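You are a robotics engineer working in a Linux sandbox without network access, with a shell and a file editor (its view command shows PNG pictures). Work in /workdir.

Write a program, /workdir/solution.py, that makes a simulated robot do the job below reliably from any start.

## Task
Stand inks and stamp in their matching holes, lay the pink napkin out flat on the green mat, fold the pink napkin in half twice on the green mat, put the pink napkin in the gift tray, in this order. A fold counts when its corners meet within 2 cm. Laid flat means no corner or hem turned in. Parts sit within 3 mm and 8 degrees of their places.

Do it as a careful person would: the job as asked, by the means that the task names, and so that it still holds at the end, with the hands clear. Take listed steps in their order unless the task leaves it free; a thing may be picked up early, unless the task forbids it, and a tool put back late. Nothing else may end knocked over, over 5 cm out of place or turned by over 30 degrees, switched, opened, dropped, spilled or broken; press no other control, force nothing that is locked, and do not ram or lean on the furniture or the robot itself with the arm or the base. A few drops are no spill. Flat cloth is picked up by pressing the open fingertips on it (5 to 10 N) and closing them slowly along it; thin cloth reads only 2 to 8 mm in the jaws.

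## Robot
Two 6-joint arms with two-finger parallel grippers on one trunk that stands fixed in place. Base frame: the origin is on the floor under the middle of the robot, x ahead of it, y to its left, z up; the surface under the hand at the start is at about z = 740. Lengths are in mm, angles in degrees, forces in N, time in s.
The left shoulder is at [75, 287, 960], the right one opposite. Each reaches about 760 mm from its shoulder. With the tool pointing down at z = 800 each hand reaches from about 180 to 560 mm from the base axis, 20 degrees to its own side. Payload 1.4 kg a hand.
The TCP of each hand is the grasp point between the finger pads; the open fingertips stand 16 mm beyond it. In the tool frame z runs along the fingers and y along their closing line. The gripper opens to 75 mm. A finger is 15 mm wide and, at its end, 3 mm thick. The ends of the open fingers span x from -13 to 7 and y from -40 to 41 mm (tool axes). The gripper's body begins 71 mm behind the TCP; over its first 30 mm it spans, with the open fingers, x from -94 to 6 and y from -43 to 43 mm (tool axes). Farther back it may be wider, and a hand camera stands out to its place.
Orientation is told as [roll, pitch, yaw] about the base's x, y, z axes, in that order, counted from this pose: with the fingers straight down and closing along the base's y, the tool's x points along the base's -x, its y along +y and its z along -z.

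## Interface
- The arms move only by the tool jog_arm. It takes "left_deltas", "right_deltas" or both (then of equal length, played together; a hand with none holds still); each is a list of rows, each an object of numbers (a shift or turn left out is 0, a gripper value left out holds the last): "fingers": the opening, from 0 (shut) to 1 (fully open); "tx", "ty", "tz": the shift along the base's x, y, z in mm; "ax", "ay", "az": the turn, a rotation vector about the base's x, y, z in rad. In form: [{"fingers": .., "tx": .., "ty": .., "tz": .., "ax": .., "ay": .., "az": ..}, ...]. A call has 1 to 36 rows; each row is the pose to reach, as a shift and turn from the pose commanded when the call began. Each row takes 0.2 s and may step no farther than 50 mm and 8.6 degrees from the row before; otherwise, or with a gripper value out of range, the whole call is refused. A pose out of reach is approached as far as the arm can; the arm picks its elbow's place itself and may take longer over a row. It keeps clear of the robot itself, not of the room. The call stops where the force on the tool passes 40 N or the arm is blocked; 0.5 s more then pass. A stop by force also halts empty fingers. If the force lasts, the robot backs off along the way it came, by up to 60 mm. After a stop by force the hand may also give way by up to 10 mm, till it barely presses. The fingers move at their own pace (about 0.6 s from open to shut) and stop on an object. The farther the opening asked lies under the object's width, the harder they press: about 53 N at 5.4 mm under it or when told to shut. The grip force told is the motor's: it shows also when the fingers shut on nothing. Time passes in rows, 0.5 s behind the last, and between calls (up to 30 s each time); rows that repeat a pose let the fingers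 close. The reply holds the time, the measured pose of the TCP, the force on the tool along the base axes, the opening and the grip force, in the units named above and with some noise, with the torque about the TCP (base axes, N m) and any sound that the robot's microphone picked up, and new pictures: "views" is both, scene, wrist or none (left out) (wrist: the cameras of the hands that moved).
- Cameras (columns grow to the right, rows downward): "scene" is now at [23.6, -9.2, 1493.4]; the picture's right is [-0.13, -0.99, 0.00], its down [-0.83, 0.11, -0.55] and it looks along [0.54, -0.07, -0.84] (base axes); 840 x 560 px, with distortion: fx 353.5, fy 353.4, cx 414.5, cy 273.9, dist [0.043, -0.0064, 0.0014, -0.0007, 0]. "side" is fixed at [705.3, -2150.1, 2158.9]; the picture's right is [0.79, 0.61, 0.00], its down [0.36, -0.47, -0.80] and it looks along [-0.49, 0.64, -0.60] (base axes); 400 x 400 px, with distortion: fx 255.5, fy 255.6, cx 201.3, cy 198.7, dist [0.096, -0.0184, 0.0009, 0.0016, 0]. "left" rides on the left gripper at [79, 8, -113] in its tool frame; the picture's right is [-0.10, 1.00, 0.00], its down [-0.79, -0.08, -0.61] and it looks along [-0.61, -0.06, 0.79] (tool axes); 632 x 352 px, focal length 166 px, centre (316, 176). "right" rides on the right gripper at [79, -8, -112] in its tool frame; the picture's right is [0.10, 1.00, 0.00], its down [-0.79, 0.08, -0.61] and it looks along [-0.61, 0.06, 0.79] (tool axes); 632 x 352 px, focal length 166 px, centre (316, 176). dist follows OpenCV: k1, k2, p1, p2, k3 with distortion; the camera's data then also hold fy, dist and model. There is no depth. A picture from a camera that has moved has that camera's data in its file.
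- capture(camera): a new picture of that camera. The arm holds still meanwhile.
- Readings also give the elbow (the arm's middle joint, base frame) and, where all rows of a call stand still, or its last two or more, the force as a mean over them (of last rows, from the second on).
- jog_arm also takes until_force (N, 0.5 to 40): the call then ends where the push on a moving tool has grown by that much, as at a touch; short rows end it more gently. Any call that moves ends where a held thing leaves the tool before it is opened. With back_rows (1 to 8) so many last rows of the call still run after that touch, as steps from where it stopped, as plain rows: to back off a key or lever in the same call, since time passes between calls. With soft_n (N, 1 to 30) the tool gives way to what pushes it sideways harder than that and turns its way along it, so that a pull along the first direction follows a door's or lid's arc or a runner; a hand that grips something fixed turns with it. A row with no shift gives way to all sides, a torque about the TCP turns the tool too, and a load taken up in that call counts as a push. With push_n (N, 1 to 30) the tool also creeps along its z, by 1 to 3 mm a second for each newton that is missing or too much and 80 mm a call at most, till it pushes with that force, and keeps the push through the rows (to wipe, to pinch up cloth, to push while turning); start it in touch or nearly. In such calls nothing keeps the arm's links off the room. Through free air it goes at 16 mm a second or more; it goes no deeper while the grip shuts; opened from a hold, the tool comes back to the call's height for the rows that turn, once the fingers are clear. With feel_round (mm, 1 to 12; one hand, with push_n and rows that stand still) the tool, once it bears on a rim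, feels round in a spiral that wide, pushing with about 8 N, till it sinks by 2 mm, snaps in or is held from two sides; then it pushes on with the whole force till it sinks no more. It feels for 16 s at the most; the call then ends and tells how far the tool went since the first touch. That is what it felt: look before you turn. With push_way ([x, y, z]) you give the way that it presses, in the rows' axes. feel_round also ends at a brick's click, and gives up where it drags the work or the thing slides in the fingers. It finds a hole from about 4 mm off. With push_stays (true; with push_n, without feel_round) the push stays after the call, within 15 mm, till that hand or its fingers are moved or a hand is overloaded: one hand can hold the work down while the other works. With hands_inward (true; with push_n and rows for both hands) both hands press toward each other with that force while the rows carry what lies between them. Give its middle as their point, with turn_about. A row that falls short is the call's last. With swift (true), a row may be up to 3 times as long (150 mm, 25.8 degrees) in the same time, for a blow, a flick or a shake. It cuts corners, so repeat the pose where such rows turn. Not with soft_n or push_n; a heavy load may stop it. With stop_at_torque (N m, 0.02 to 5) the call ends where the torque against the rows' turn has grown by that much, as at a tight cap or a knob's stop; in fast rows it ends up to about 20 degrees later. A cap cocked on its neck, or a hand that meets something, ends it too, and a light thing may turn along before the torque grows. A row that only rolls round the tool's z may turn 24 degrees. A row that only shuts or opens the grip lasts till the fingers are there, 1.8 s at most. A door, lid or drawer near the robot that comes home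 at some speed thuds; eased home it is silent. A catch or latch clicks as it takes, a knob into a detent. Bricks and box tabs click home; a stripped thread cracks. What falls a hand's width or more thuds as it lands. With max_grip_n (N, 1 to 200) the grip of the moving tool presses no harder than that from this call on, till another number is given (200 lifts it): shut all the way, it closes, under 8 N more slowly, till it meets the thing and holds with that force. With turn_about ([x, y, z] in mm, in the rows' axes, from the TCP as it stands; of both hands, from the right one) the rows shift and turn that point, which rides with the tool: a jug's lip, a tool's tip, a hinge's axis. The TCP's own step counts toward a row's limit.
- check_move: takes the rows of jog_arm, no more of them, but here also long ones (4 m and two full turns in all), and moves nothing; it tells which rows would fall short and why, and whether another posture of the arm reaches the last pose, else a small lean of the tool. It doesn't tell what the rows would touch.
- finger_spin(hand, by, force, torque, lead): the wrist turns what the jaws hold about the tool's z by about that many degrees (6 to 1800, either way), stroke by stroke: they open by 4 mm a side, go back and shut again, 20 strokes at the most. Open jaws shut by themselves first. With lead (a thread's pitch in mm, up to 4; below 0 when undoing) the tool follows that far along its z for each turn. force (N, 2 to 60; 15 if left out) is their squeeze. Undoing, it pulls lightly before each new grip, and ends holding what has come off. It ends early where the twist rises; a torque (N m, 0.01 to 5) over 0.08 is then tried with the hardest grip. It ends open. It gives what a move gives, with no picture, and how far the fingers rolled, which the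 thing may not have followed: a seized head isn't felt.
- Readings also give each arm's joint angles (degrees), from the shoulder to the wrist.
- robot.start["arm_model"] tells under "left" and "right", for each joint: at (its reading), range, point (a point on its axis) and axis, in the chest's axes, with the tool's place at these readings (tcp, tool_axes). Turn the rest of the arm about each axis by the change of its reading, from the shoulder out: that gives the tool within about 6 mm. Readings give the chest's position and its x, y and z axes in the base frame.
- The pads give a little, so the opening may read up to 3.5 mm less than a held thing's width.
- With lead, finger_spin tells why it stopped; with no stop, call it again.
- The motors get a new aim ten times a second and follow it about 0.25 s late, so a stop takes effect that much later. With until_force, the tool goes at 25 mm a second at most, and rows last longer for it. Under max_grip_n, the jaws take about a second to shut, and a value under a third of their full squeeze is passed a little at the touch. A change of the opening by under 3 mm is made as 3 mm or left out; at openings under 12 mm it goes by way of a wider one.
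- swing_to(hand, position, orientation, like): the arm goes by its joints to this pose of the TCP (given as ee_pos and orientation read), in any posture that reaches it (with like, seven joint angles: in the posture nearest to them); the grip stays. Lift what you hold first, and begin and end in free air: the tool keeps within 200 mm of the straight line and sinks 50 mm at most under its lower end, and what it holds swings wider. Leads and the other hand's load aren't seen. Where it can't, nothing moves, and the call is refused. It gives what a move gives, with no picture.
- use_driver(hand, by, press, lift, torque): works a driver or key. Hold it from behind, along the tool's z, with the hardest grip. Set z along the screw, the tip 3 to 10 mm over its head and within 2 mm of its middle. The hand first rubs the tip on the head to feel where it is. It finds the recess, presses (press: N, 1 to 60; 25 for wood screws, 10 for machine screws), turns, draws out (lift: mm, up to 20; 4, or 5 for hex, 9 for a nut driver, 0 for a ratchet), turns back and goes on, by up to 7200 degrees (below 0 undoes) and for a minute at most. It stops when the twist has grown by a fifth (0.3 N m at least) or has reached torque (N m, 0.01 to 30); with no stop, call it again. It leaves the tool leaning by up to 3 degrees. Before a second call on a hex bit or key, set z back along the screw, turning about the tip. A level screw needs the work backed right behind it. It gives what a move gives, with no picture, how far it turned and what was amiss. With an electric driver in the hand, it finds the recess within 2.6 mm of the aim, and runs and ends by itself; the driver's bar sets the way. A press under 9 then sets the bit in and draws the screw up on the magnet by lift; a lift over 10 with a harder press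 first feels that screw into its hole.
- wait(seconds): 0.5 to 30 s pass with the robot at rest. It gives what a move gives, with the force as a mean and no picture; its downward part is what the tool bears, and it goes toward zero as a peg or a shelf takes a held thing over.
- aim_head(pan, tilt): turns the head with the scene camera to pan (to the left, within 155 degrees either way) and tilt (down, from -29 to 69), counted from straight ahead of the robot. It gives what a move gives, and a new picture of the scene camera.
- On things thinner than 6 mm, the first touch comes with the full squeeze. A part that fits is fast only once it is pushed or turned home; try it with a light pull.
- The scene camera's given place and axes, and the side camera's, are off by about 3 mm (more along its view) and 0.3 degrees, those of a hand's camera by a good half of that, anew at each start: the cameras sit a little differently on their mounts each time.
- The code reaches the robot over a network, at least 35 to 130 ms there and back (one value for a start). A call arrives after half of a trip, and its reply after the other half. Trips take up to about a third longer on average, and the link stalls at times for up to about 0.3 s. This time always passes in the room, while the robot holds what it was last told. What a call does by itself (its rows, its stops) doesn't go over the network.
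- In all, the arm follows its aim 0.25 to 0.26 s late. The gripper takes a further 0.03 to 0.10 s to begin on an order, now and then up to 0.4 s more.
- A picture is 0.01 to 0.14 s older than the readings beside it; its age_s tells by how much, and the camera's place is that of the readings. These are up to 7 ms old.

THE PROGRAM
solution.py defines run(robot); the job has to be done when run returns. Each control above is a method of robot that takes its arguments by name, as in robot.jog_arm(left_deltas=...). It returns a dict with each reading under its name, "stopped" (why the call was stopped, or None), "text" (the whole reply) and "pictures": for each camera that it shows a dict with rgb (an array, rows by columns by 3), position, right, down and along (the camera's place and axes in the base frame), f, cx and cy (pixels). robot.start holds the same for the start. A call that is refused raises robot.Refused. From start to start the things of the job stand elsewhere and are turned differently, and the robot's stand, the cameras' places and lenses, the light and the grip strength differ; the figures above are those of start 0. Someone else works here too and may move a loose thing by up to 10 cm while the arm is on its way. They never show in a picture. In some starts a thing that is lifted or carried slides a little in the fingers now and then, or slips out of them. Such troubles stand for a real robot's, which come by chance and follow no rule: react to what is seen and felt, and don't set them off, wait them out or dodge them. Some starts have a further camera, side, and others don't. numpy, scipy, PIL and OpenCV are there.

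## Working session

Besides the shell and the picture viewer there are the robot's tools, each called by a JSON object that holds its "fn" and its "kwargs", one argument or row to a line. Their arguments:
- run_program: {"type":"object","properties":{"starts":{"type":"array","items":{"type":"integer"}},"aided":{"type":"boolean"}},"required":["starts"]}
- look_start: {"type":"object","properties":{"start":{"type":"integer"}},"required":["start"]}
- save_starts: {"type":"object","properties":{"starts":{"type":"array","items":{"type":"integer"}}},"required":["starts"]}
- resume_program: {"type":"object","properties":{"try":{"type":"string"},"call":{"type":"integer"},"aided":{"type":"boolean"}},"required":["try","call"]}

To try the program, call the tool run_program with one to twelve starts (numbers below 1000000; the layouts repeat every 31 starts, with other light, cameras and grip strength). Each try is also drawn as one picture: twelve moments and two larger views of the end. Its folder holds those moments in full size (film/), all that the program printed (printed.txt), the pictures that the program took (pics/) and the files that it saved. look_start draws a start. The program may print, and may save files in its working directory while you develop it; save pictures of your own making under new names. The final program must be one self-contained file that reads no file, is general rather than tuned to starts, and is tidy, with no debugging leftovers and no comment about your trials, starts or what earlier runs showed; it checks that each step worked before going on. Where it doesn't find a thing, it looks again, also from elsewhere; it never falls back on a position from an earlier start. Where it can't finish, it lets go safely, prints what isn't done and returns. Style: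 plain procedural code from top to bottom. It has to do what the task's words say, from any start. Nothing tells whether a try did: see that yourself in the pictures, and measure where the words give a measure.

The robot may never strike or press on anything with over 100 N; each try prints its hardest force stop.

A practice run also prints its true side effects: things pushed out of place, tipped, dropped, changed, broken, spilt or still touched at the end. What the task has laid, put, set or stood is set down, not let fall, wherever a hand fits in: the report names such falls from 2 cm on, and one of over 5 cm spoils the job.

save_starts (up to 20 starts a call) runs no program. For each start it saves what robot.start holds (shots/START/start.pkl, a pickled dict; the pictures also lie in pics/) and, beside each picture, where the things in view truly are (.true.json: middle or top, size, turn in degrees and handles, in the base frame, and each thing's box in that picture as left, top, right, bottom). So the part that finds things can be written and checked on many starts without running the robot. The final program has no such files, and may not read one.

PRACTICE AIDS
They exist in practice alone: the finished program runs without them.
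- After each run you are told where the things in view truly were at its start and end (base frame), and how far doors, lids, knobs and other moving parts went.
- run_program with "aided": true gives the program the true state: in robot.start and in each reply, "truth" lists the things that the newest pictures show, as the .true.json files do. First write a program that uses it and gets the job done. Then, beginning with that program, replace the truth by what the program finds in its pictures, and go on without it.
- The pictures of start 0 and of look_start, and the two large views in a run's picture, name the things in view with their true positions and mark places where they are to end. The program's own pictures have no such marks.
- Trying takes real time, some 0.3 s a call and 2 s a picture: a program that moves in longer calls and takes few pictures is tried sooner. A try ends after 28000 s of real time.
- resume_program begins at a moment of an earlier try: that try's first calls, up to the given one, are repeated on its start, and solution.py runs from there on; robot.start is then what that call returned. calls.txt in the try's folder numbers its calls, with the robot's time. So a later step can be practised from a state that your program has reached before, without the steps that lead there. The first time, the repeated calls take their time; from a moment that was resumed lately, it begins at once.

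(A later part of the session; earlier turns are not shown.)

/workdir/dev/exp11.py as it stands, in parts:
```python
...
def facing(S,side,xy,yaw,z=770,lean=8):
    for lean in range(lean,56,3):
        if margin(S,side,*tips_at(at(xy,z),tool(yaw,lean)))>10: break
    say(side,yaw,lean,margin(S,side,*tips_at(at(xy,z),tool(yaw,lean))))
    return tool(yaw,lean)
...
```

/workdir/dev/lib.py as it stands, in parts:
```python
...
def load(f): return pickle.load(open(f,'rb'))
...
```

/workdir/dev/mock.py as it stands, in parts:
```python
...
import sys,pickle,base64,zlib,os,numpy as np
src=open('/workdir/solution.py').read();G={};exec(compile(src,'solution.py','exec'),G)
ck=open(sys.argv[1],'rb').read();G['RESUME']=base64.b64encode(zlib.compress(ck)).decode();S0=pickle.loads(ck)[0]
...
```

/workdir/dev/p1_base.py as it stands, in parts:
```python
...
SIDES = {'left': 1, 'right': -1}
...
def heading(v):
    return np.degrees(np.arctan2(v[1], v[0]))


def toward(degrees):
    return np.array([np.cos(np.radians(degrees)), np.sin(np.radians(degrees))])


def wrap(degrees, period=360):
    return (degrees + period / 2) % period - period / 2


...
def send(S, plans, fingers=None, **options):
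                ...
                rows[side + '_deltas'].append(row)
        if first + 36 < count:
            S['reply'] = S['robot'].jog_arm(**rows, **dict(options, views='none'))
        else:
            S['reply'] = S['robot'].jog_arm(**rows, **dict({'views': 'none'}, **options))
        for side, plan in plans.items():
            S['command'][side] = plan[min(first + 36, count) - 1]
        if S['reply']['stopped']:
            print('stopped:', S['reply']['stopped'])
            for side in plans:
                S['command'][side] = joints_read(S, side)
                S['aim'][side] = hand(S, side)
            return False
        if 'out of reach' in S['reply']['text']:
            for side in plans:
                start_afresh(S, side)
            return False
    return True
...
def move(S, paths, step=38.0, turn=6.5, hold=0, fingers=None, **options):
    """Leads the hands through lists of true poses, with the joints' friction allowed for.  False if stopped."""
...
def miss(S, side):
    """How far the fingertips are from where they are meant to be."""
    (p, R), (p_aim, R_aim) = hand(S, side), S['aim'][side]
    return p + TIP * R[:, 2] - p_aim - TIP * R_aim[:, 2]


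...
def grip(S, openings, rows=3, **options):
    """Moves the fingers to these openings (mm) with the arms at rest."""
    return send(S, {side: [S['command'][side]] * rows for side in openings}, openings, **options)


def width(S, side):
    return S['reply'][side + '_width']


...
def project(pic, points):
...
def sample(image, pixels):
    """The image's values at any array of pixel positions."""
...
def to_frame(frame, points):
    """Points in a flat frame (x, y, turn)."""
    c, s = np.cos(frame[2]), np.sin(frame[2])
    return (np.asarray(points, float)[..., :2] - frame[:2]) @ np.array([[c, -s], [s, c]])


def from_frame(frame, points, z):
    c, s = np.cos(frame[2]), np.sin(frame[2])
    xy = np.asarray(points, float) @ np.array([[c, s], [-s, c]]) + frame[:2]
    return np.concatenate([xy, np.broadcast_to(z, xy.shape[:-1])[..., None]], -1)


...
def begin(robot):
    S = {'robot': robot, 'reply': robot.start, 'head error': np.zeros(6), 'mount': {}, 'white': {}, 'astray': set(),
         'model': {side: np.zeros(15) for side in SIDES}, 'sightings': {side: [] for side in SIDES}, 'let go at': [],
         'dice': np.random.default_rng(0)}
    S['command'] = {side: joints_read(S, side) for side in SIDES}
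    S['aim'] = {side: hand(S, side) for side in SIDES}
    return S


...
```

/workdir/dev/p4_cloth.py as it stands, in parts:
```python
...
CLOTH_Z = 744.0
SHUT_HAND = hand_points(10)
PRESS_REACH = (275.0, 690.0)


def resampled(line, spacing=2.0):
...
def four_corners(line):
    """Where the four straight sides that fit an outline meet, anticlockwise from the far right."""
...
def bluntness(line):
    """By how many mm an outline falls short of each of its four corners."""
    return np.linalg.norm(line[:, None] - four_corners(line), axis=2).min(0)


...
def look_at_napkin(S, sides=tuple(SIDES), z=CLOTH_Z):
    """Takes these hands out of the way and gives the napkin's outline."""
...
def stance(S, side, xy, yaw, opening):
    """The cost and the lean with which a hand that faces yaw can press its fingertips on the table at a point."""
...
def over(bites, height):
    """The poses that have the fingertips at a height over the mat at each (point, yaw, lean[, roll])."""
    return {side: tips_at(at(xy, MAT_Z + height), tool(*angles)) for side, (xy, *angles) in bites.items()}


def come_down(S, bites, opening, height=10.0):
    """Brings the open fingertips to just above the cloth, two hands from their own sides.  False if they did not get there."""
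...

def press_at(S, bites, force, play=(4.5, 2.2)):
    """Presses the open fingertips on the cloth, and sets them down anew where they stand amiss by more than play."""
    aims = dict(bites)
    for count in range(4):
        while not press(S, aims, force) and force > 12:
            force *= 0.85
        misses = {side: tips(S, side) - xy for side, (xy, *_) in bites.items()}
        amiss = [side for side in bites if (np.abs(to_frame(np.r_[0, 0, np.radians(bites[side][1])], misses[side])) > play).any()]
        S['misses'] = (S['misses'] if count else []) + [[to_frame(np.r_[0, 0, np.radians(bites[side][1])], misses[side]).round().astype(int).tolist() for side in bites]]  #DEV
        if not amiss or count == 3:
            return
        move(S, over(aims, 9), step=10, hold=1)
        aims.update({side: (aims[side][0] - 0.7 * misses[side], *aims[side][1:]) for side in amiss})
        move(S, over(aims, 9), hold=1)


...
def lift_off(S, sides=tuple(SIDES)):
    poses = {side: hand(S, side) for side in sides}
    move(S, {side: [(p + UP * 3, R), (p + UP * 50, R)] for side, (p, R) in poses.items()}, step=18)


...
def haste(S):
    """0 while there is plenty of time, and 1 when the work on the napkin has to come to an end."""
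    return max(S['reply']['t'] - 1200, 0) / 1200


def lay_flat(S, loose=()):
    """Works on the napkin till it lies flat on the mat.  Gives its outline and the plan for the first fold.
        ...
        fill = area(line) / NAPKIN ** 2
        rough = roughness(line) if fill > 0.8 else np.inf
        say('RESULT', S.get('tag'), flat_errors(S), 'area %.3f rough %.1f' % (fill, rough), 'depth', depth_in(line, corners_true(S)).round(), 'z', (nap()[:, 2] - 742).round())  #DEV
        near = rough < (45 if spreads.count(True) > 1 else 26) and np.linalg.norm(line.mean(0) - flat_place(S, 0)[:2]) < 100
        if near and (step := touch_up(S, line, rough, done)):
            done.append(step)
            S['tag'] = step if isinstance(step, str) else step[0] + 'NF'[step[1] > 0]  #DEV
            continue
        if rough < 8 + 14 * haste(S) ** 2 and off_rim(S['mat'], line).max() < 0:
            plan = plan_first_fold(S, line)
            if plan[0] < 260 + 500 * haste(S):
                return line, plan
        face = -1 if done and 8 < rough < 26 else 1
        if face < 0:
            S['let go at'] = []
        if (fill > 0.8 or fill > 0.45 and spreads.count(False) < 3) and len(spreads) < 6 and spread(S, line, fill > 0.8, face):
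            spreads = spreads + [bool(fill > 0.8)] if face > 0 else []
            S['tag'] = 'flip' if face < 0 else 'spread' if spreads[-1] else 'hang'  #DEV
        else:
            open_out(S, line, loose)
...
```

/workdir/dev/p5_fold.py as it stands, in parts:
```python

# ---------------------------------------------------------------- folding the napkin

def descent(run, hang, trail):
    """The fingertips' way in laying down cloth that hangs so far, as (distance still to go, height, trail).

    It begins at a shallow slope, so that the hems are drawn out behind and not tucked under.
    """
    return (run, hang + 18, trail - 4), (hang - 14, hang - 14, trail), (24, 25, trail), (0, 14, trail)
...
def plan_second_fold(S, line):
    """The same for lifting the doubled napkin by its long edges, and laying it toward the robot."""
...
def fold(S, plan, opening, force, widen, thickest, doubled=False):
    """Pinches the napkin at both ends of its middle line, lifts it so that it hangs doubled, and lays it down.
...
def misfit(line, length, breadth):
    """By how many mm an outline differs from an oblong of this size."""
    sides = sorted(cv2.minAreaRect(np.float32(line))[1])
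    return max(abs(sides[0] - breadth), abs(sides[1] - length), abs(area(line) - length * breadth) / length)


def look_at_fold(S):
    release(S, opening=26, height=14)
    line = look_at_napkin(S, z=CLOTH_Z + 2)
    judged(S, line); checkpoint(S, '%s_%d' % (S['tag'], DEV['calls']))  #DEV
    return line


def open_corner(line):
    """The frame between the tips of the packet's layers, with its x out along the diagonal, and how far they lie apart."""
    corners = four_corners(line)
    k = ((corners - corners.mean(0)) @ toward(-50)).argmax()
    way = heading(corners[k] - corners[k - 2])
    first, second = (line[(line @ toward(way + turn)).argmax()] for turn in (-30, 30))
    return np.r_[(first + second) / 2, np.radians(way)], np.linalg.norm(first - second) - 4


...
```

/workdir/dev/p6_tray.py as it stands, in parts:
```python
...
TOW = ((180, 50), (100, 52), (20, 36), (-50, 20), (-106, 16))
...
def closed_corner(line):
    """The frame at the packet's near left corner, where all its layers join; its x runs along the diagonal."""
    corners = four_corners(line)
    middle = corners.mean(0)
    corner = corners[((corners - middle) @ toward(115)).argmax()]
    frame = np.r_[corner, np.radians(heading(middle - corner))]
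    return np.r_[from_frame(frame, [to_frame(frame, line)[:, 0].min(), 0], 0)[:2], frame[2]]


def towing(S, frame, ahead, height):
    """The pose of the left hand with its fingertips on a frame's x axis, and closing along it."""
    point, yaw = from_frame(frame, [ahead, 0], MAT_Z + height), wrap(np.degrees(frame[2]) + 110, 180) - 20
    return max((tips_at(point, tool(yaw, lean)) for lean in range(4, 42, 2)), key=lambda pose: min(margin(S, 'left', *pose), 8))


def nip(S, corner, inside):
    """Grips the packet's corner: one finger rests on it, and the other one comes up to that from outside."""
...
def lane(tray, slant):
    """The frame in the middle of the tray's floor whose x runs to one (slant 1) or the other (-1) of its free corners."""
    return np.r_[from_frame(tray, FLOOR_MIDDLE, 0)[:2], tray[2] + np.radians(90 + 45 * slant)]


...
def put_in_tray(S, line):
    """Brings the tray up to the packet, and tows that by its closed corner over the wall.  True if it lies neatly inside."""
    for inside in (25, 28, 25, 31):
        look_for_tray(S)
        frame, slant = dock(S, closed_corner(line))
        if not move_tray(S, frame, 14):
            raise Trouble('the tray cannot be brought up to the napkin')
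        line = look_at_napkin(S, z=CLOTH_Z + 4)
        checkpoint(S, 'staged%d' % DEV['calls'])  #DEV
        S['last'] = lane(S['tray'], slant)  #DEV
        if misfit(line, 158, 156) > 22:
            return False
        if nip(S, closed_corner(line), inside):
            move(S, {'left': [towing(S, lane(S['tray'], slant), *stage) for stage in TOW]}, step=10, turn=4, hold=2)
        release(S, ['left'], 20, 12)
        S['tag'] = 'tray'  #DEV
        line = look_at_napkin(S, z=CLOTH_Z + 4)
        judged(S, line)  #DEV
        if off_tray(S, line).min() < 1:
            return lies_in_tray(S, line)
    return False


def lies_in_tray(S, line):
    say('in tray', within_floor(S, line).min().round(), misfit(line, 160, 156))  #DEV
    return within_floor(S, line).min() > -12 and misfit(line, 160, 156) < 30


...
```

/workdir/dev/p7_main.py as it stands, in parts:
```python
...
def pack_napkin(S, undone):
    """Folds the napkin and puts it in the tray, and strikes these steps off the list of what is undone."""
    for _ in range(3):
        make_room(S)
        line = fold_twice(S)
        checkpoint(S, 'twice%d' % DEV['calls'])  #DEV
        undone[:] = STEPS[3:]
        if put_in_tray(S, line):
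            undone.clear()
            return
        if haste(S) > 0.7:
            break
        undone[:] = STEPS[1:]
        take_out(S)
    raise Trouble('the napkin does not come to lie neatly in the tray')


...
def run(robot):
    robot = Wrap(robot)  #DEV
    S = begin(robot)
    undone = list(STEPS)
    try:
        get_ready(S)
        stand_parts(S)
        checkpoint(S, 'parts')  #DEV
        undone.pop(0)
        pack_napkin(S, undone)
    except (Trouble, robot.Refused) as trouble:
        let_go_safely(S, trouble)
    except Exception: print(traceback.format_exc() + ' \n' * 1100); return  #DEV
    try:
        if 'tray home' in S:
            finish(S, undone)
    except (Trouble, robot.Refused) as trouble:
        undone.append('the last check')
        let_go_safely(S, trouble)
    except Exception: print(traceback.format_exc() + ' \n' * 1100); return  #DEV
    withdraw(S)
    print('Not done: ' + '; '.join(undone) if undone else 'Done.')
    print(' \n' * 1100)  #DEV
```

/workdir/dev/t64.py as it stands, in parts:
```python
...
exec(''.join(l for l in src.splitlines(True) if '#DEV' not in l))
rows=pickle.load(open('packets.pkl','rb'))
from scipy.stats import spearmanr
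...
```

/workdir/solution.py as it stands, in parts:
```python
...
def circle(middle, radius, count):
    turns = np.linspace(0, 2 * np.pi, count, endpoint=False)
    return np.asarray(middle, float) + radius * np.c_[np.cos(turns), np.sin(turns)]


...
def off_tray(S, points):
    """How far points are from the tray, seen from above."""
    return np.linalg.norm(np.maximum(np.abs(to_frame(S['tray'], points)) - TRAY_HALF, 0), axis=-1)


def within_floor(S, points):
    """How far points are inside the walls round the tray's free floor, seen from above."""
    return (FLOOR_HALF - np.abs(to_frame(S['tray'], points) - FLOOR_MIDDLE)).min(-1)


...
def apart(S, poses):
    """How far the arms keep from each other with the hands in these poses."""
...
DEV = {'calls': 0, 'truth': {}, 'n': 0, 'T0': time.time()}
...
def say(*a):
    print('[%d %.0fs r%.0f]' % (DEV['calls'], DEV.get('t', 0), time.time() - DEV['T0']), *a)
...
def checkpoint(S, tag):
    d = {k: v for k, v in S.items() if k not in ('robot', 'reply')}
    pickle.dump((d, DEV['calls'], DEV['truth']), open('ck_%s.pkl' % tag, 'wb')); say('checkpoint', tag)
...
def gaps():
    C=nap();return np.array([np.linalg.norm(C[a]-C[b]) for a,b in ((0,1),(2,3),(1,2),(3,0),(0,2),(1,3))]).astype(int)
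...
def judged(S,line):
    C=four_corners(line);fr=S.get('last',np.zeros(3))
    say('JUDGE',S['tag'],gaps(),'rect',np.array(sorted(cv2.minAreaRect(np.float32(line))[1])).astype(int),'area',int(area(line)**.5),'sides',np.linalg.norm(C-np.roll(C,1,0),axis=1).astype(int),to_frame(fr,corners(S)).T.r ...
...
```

```bash
cd /workdir/dev; mkdir -p old097; cp p[0-9]_*.py old097/; cat > ed98.py <<'E'
def sub(f,a,b):
    s=open(f).read(); assert s.count(a)==1,(f,a,s.count(a)); open(f,'w').write(s.replace(a,b))
sub('p1_base.py',"print('stopped:', S['reply']['stopped'])\n","print('stopped:', S['reply']['stopped'])  #DEV\n")
sub('p1_base.py',"'dice': np.random.default_rng(0)}","'dice': np.random.default_rng(0), 'remarks': []}")
f='p4_cloth.py'
sub(f,"PRESS_REACH = (275.0, 690.0)\n","PRESS_REACH = (275.0, 690.0)\nPATIENCE = 3300.0\n")
sub(f,'''def press_at(S, bites, force, play=(4.5, 2.2)):''','''def press_at(S, bites, force, play=(4.5, 2.2), clear=9.0):''')
sub(f,"        move(S, over(aims, 9), step=10, hold=1)\n","        move(S, over(aims, clear), step=10, hold=1)\n")
sub(f,"        move(S, over(aims, 9), hold=1)\n","        move(S, over(aims, clear), hold=1)\n")
sub(f,'''    """0 while there is plenty of time, and 1 when the work on the napkin has to come to an end."""
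    return max(S['reply']['t'] - 1200, 0) / 1200''','''    """Near 0 while there is plenty of time, and 1 when the work on the napkin has to come to an end."""
    return (S['reply']['t'] / PATIENCE) ** 4''')
sub(f,"if rough < 8 + 14 * haste(S) ** 2 and","if rough < 8 + 12 * haste(S) and")
sub(f,'''            if plan[0] < 260 + 500 * haste(S):
''','''            if plan[0] < 260 + 900 * haste(S):
                S['remarks'] = ['A corner or hem of the napkin may have been turned in when it was folded.'] if rough > 9 else []
''')
f='p5_fold.py'
s=open(f).read(); i=s.index('def open_corner'); 
s=s[:i]+'''def facing(corners, way):
    """Which of these corners lies toward a heading from their middle."""
    return (corners @ toward(way)).argmax()


def disorder(line):
    """How unlike a packet whose corners meet an outline is: its sides differ, or its open corner is frayed."""
    corners = four_corners(line)
    sides = np.linalg.norm(corners - np.roll(corners, 1, 0), axis=1)
    return max(np.ptp(sides) + bluntness(line)[facing(corners, OPEN_WAY)], misfit(line, 158, 156))


def open_corner(line, way):
    """The frame between the tips of the packet's layers, with its x out along the diagonal, and how far they lie apart."""
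    corners = four_corners(line)
    k = facing(corners, way)
    diagonal = heading(corners[k] - corners[k - 2])
    first, second = (line[facing(line, diagonal + turn)] for turn in (-30, 30))
    return np.r_[(first + second) / 2, np.radians(diagonal)], np.linalg.norm(first - second) - 4


def nudge(S, corner, gap, raised):
    """Sets a fingertip on the layers that stick out at either side of the open corner, and draws them together."""
    spot, opening, by, options = from_frame(corner, [-13, 0], 0)[:2], gap + 11, max(0.9 * (gap - 4), 8), []
    for side, yaw in itertools.product(SIDES, wrap(np.degrees(corner[2]) + np.array([0, 180]))):
        cost, lean = stance(S, side, spot, yaw, opening)
        options.append((cost, side, (spot, yaw, lean)))
    cost, side, bite = min(options, key=lambda option: option[0])
    say('nudge', cost, side, bite)  #DEV
    if cost < 35 and come_down(S, {side: bite}, opening, 16 + raised):
        press_at(S, {side: bite}, 10, clear=9 + raised)
        openings = np.linspace(opening, opening - by, int(by / 4) + 1)[1:]
        say('nudging', side, np.r_[tuple(bite)], S['misses'], miss(S, side), gaps())  #DEV
        grip(S, {side: openings}, rows=len(openings) + 2)
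        say('nudged', width(S, side), gaps())  #DEV
        lift_off(S, [side])


def even_up(S, line, limits, way=OPEN_WAY, raised=0.0):
    """Draws the layers together as often as they fan out by more than the next limit.  Gives the new outline.

    The packet's open corner lies toward way, and raised above the mat.
    """
    for limit in limits:
        corner, gap = open_corner(line, way)
        if gap > limit:
            nudge(S, corner, min(gap, 40), raised)
            line = look_at_napkin(S, z=CLOTH_Z + 2 + raised)
            S['tag'] = 'nudged%d>%d' % (gap, open_corner(line, way)[1]); judged(S, line)  #DEV
    return line


def fold_twice(S):
    """Lays the napkin flat and folds it twice, beginning anew if a fold turns out badly.  Gives the packet's outline."""
    loose = []
    while True:
        line, plan = lay_flat(S, loose)
        checkpoint(S, 'flat%d' % DEV['calls']); S['tag'] = 'fold1'  #DEV
        fold(S, plan, 44, 7, 3, 12)
        line, loose = look_at_fold(S), []
        for thickest in (5.5, 7, 12):
            if misfit(line, 316, 158) < 11 + 14 * haste(S) and (plan := plan_second_fold(S, line))[0] < 300:
                S['tag'] = 'fold2'  #DEV
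                fold(S, plan, 70, 10, -1, thickest, doubled=True)
                line = look_at_fold(S)
                loose = [from_frame(plan[1], [135, -75], 0)[:2]] if misfit(line, 158, 156) < 32 else []
        if loose:
            line = even_up(S, line, (12, 18))
            if disorder(line) < 18.5 + 24 * haste(S):
                S['remarks'] += ['The corners of the folded napkin may lie over 2 cm apart.'] if disorder(line) > 20 else []
                return line
'''
s=s.replace('''folding the napkin

def descent''','''folding the napkin

# The heading from the middle of the twice folded napkin to its open corner, in degrees.
OPEN_WAY = -50.0


def descent''')
open(f,'w').write(s)
f='p6_tray.py'
sub(f,"corner = corners[((corners - middle) @ toward(115)).argmax()]","corner = corners[facing(corners, 115)]")
sub(f,"if misfit(line, 158, 156) > 22:","if misfit(line, 158, 156) > 22 + 12 * haste(S):")
sub(f,'''        if nip(S, closed_corner(line), inside):
            move(S, {'left': [towing(S, lane(S['tray'], slant), *stage) for stage in TOW]}, step=10, turn=4, hold=2)
''','''        way = lane(S['tray'], slant)
        if nip(S, closed_corner(line), inside):
            move(S, {'left': [towing(S, way, *stage) for stage in TOW]}, step=10, turn=4, hold=2)
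''')
sub(f,'''            return lies_in_tray(S, line)
''','''            return lies_in_tray(S, line) and lies_in_tray(S, even_up(S, line, (14,), np.degrees(way[2]), 4.0))
''')
f='p7_main.py'
sub(f,"if haste(S) > 0.7:","if haste(S) > 0.5:")
sub(f,"""if undone else 'Done.')
""","""if undone else 'Done.', *S['remarks'])
""")
E
python3 ed98.py && python3 build.py final && cat > lint.py <<'E'
import symtable,builtins,ast,re
s=open('/workdir/solution.py').read()
top=symtable.symtable(s,'s','exec')
defined={x.get_name() for x in top.get_symbols() if x.is_assigned() or x.is_imported() or x.is_namespace()}
used=set()
def walk(t,path):
    for x in t.get_symbols():
        if x.is_referenced() and (x.is_global() or t is top):
            used.add(x.get_name())
            if x.get_name() not in defined and not hasattr(builtins,x.get_name()): print('UNDEFINED',path,x.get_name())
    for c in t.get_children(): walk(c,path+'.'+c.get_name())
walk(top,'')
print('unused globals',defined-used)
tree=ast.parse(s)
for fn in [n for n in tree.body if isinstance(n,ast.FunctionDef)]:
    st={n.id for n in ast.walk(fn) if isinstance(n,ast.Name) and isinstance(n.ctx,ast.Store)}|{a.arg for a in fn.args.args}
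    ld={n.id for n in ast.walk(fn) if isinstance(n,ast.Name) and isinstance(n.ctx,ast.Load)}
    if st-ld-{'_'}: print('unused',fn.name,st-ld-{'_'})
    sh=st&{n.name for n in tree.body if isinstance(n,ast.FunctionDef)}
    called={n.func.id for n in ast.walk(fn) if isinstance(n,ast.Call) and isinstance(n.func,ast.Name)}
    if sh: print('shadow',fn.name,sh,'CALLED' if sh&called else '')
names=[n.name for n in tree.body if isinstance(n,ast.FunctionDef)]
print('dups',{n for n in names if names.count(n)>1})
import collections
print(collections.Counter(re.findall(r"S\['([a-z ]+)'\]",s)))
print(len(s.splitlines()),'lines; longest',max(map(len,s.splitlines())), sum(len(l)>130 for l in s.splitlines()))
print([l for l in s.splitlines() if 'print' in l and 'footprint' not in l])
E
python3 lint.py; cat mock.py; cat > t66.py <<'E'
import glob,pickle,sys,re
exec(open('/workdir/solution.py').read())
rows=[r for r in pickle.load(open('packets.pkl','rb')) if r['tag']=='tray' and off_tray({'tray':np.r_[r['tray']['centre'][:2],np.radians(r['tray']['yaw'])]},r['line']).min()<1]
seen=set();tiles=[]
for r in rows[::-1]:
    d=r['f'].split('/')[3]
    if d in seen: continue
    seen.add(d)
    pic=pickle.load(open(r['f'],'rb'))[0];line=r['line'];C=r['C'][:,:2]+r['off']
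    way=heading(C.mean(0)-line.mean(0));fr,gap=open_corner(line,way);L=to_frame(fr,C)
    tray=np.r_[r['tray']['centre'][:2]+r['off'],np.radians(r['tray']['yaw'])]
    tipsxy=from_frame(fr,[[-13,(gap+11)/2],[-13,-(gap+11)/2]],0)
    print(d,'true %.0f est %.0f'%(r['g'],gap),'lat',L[:,1].round(),'along',L[:,0].round(),'wall',within_floor({'tray':tray},tipsxy).round())
    if len(tiles)<12:
        c=fr[:2];g=np.moveaxis(np.indices((260,260)),0,-1)*-0.5+65+c
        im=sample(pic['rgb'].astype(np.float32),project(pic,np.dstack([g,np.full((260,260),750.)]))).clip(0,255).astype(np.uint8).copy()
        P=lambda p:tuple(int(v) for v in ((c+65-p[:2])*2)[::-1])
        for p in line[::2]: cv2.circle(im,P(p),1,(0,0,0),-1)
        for p in C: cv2.circle(im,P(p),3,(0,0,255),-1)
        for p in tipsxy: cv2.circle(im,P(p),4,(255,255,0),1)
        cv2.putText(im,d,(3,14),0,.45,(0,0,0));tiles.append(im)
cv2.imwrite('/workdir/dev/traycorners.png',np.vstack([np.hstack(tiles[i:i+4]) for i in (0,4,8)])[...,::-1])
E
python3 t66.py
```

```text
unused globals {'run'}
shadow likeness {'spread'} 
shadow part_scores {'facing'} 
shadow best_places {'apart'} 
shadow resampled {'run'} 
shadow corner_at {'run'} 
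shadow doubt {'run'} 
shadow lay {'run'} 
shadow descent {'run'} 
dups set()
Counter({'mat': 40, 'aim': 24, 'tray': 17, 'feet': 15, 'reply': 14, 'placed': 14, 'command': 11, 'model': 8, 'robot': 8, 'setbacks': 6, 'dice': 5, 'let go at': 5, 'white': 4, 'sightings': 4, 'heap': 4, 'astray': 3, 'mount': 3, 'remarks': 3, 'head error': 2, 'not found at': 2, 'tray home': 2})
2283 lines; longest 175 14
["    print('Trouble:', trouble)", "    print('Not done: ' + '; '.join(undone) if undone else 'Done.', *S['remarks'])"]
# mock.py checkpoint.pkl head pictures...  : runs solution.py on a perfect robot that shows these pictures in turn
import sys,pickle,base64,zlib,os,numpy as np
src=open('/workdir/solution.py').read();G={};exec(compile(src,'solution.py','exec'),G)
ck=open(sys.argv[1],'rb').read();G['RESUME']=base64.b64encode(zlib.compress(ck)).decode();S0=pickle.loads(ck)[0]
pics=[pickle.load(open(f,'rb'))[0] for f in sys.argv[2:]];os.chdir('/tmp/x')
Rot=G['Rotation'];DOWN=G['DOWN']
class Mock:
    Refused=ValueError
    def __init__(s):
        s.pose={k:G['forward'](k,S0['command'][k]) for k in ('left','right')};s.w=dict(left=75,right=75);s.t=0;s.start=s.reply()
    def reply(s):
        r={'t':s.t,'stopped':None,'text':'t: 0','pictures':{k:s.pic(k) for k in s.pose}}
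        for k,(p,R) in s.pose.items():
            r[k+'_ee_pos']=list(p);r[k+'_orientation']=list(Rot.from_matrix(R@DOWN).as_euler('xyz',degrees=True));r[k+'_width']=s.w[k];r[k+'_force']=[0,0,0];r[k+"_joint angles"]=[0]*7
        return r
    def pic(s,k):
        p,R=s.pose[k];A=R@np.array([[0,1,0],[-.79,0,-.61],[-.61,0,.79]]).T
        return dict(rgb=np.zeros((352,632,3),np.uint8),position=p+R@[79,0,-112],right=A[:,0],down=A[:,1],along=A[:,2],f=166,cx=316,cy=176)
    def swing_to(s,**k): return s.reply()
    def jog_arm(s,**k):
        for side in s.pose:
            rows=k.get(side+'_deltas')
            if not rows: continue
            p0,R0=last=s.pose[side];assert len(rows)<=36
            for r in rows:
                p=p0+[r.get(a,0) for a in('tx','ty','tz')];R=G['rot']([r.get(a,0) for a in('ax','ay','az')])@R0
                assert np.linalg.norm(p-last[0])<=(150 if k.get("swift") else 50) and np.degrees(np.linalg.norm(G['rotvec'](R@last[1].T)))<=(25.8 if k.get("swift") else 8.6)
                last=p,R
                if 'fingers' in r: s.w[side]=max(75*r['fingers'],1.5)
            s.pose[side]=last;n=len(rows)
            if os.environ.get('V'): print('   ',side,n,(p+16*R[:,2]).round(),np.degrees(G['inverse'](side,p,R)).round(),s.w[side])
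        s.t+=0.2*n+0.6;return s.reply()
    def wait(s,**k): return s.reply()
    def aim_head(s,**k): return s.capture()
    def capture(s,**k):
        r=s.reply();r['pictures']={'scene':G['nudged'](pics.pop(0) if len(pics)>1 else pics[0],-S0['head error'])};return r
G['run'](Mock())
096_start99 true 19 est 19 lat [  7.   8. -10. -10.] along [6. 3. 1. 6.] wall [28. 37.]
096_start98 true 21 est 7 lat [11.  5. -1. -8.] along [ 1.  0.  6. -7.] wall [37. 36.]
096_start94 true 15 est 7 lat [ -1.  -8. -11.   2.] along [ 6.  1. -2.  4.] wall [46. 34.]
096_start103 true 11 est 13 lat [ 3.  2. -7. -3.] along [ 7.  6.  5. -1.] wall [52. 36.]
096_start100 true 39 est 39 lat [-12.  18. -18. -21.] along [-4.  3.  6.  7.] wall [15. 41.]
095_start81 true 20 est 24 lat [  9.  -4. -10.  -7.] along [ 9. -2.  1. -1.] wall [30. 38.]
095_start75 true 13 est 7 lat [ 5. -1. -8.  4.] along [3. 5. 2. 3.] wall [39. 26.]
095_start74 true 23 est 11 lat [ 3.  1. -3. -2.] along [  5. -15.   7. -12.] wall [38. 25.]
095_start70 true 44 est 4 lat [12. 12.  1.  1.] along [-11. -35.   5.   1.] wall [44. 45.]
095_start66 true 25 est 25 lat [-13. -13.  11.   3.] along [5. 6. 5. 3.] wall [42. 20.]
095_start64 true 16 est 13 lat [  2.  -8. -11. -11.] along [ 8.  5.  4. -1.] wall [49. 47.]
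095_start62 true 21 est 7 lat [-2.  4. 13.  4.] along [  5. -10.  -1.   3.] wall [41. 36.]
092_start50 true 31 est 7 lat [ 6. -8. -4.  2.] along [  1. -19.   6.   4.] wall [38. 31.]
092_start47 true 20 est 7 lat [ 7.  3. -4.  0.] along [  0. -14.   5.   7.] wall [34. 23.]
090_start48 true 27 est 29 lat [ 9. -6. 16. 20.] along [ 9. -0. -8. -0.] wall [35. 37.]
090_start4 true 18 est 17 lat [  7.  -8. -10.  -5.] along [ 6.  5. -1.  1.] wall [47. 29.]
090_start38 true 8 est 7 lat [-1.  3. -0. -4.] along [-0.  3.  4.  3.] wall [40. 46.]
090_start31 true 18 est 19 lat [-8.  9.  7. -7.] along [0. 5. 6. 4.] wall [49. 30.]
090_start2 true 32 est 23 lat [ 14. -13.  -8.  10.] along [-2.  5.  8.  3.] wall [54. 33.]
090_start19 true 24 est 11 lat [-16.   4.  -2.  -4.] along [-11.   2.   5.   5.] wall [21. 35.]
090_start18 true 24 est 21 lat [  8.  10. -10.  -7.] along [ 10. -11.   2.  -1.] wall [42. 33.]
090_start14 true 15 est 5 lat [  2.  -0.  -4. -11.] along [ 0.  4.  5. -6.] wall [40. 29.]
090_start12 true 26 est 17 lat [ -5.   3. -11. -18.] along [  7.   2.   1. -11.] wall [34. 42.]
082_start15 true 22 est 21 lat [-10.  -7.   5.  -3.] along [-1.  4. 10. -0.] wall [36. 34.]
082_start13 true 24 est 5 lat [-0. 11. 14. -1.] along [  5. -12. -13.   4.] wall [47. 36.]
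082_start0 true 22 est 13 lat [ 4. -2. -4.  0.] along [ 5. -8.  4.  3.] wall [42. 27.]
070_start9 true 17 est 19 lat [-2. -8.  3. -3.] along [-4.  6.  4. -1.] wall [32. 39.]
```

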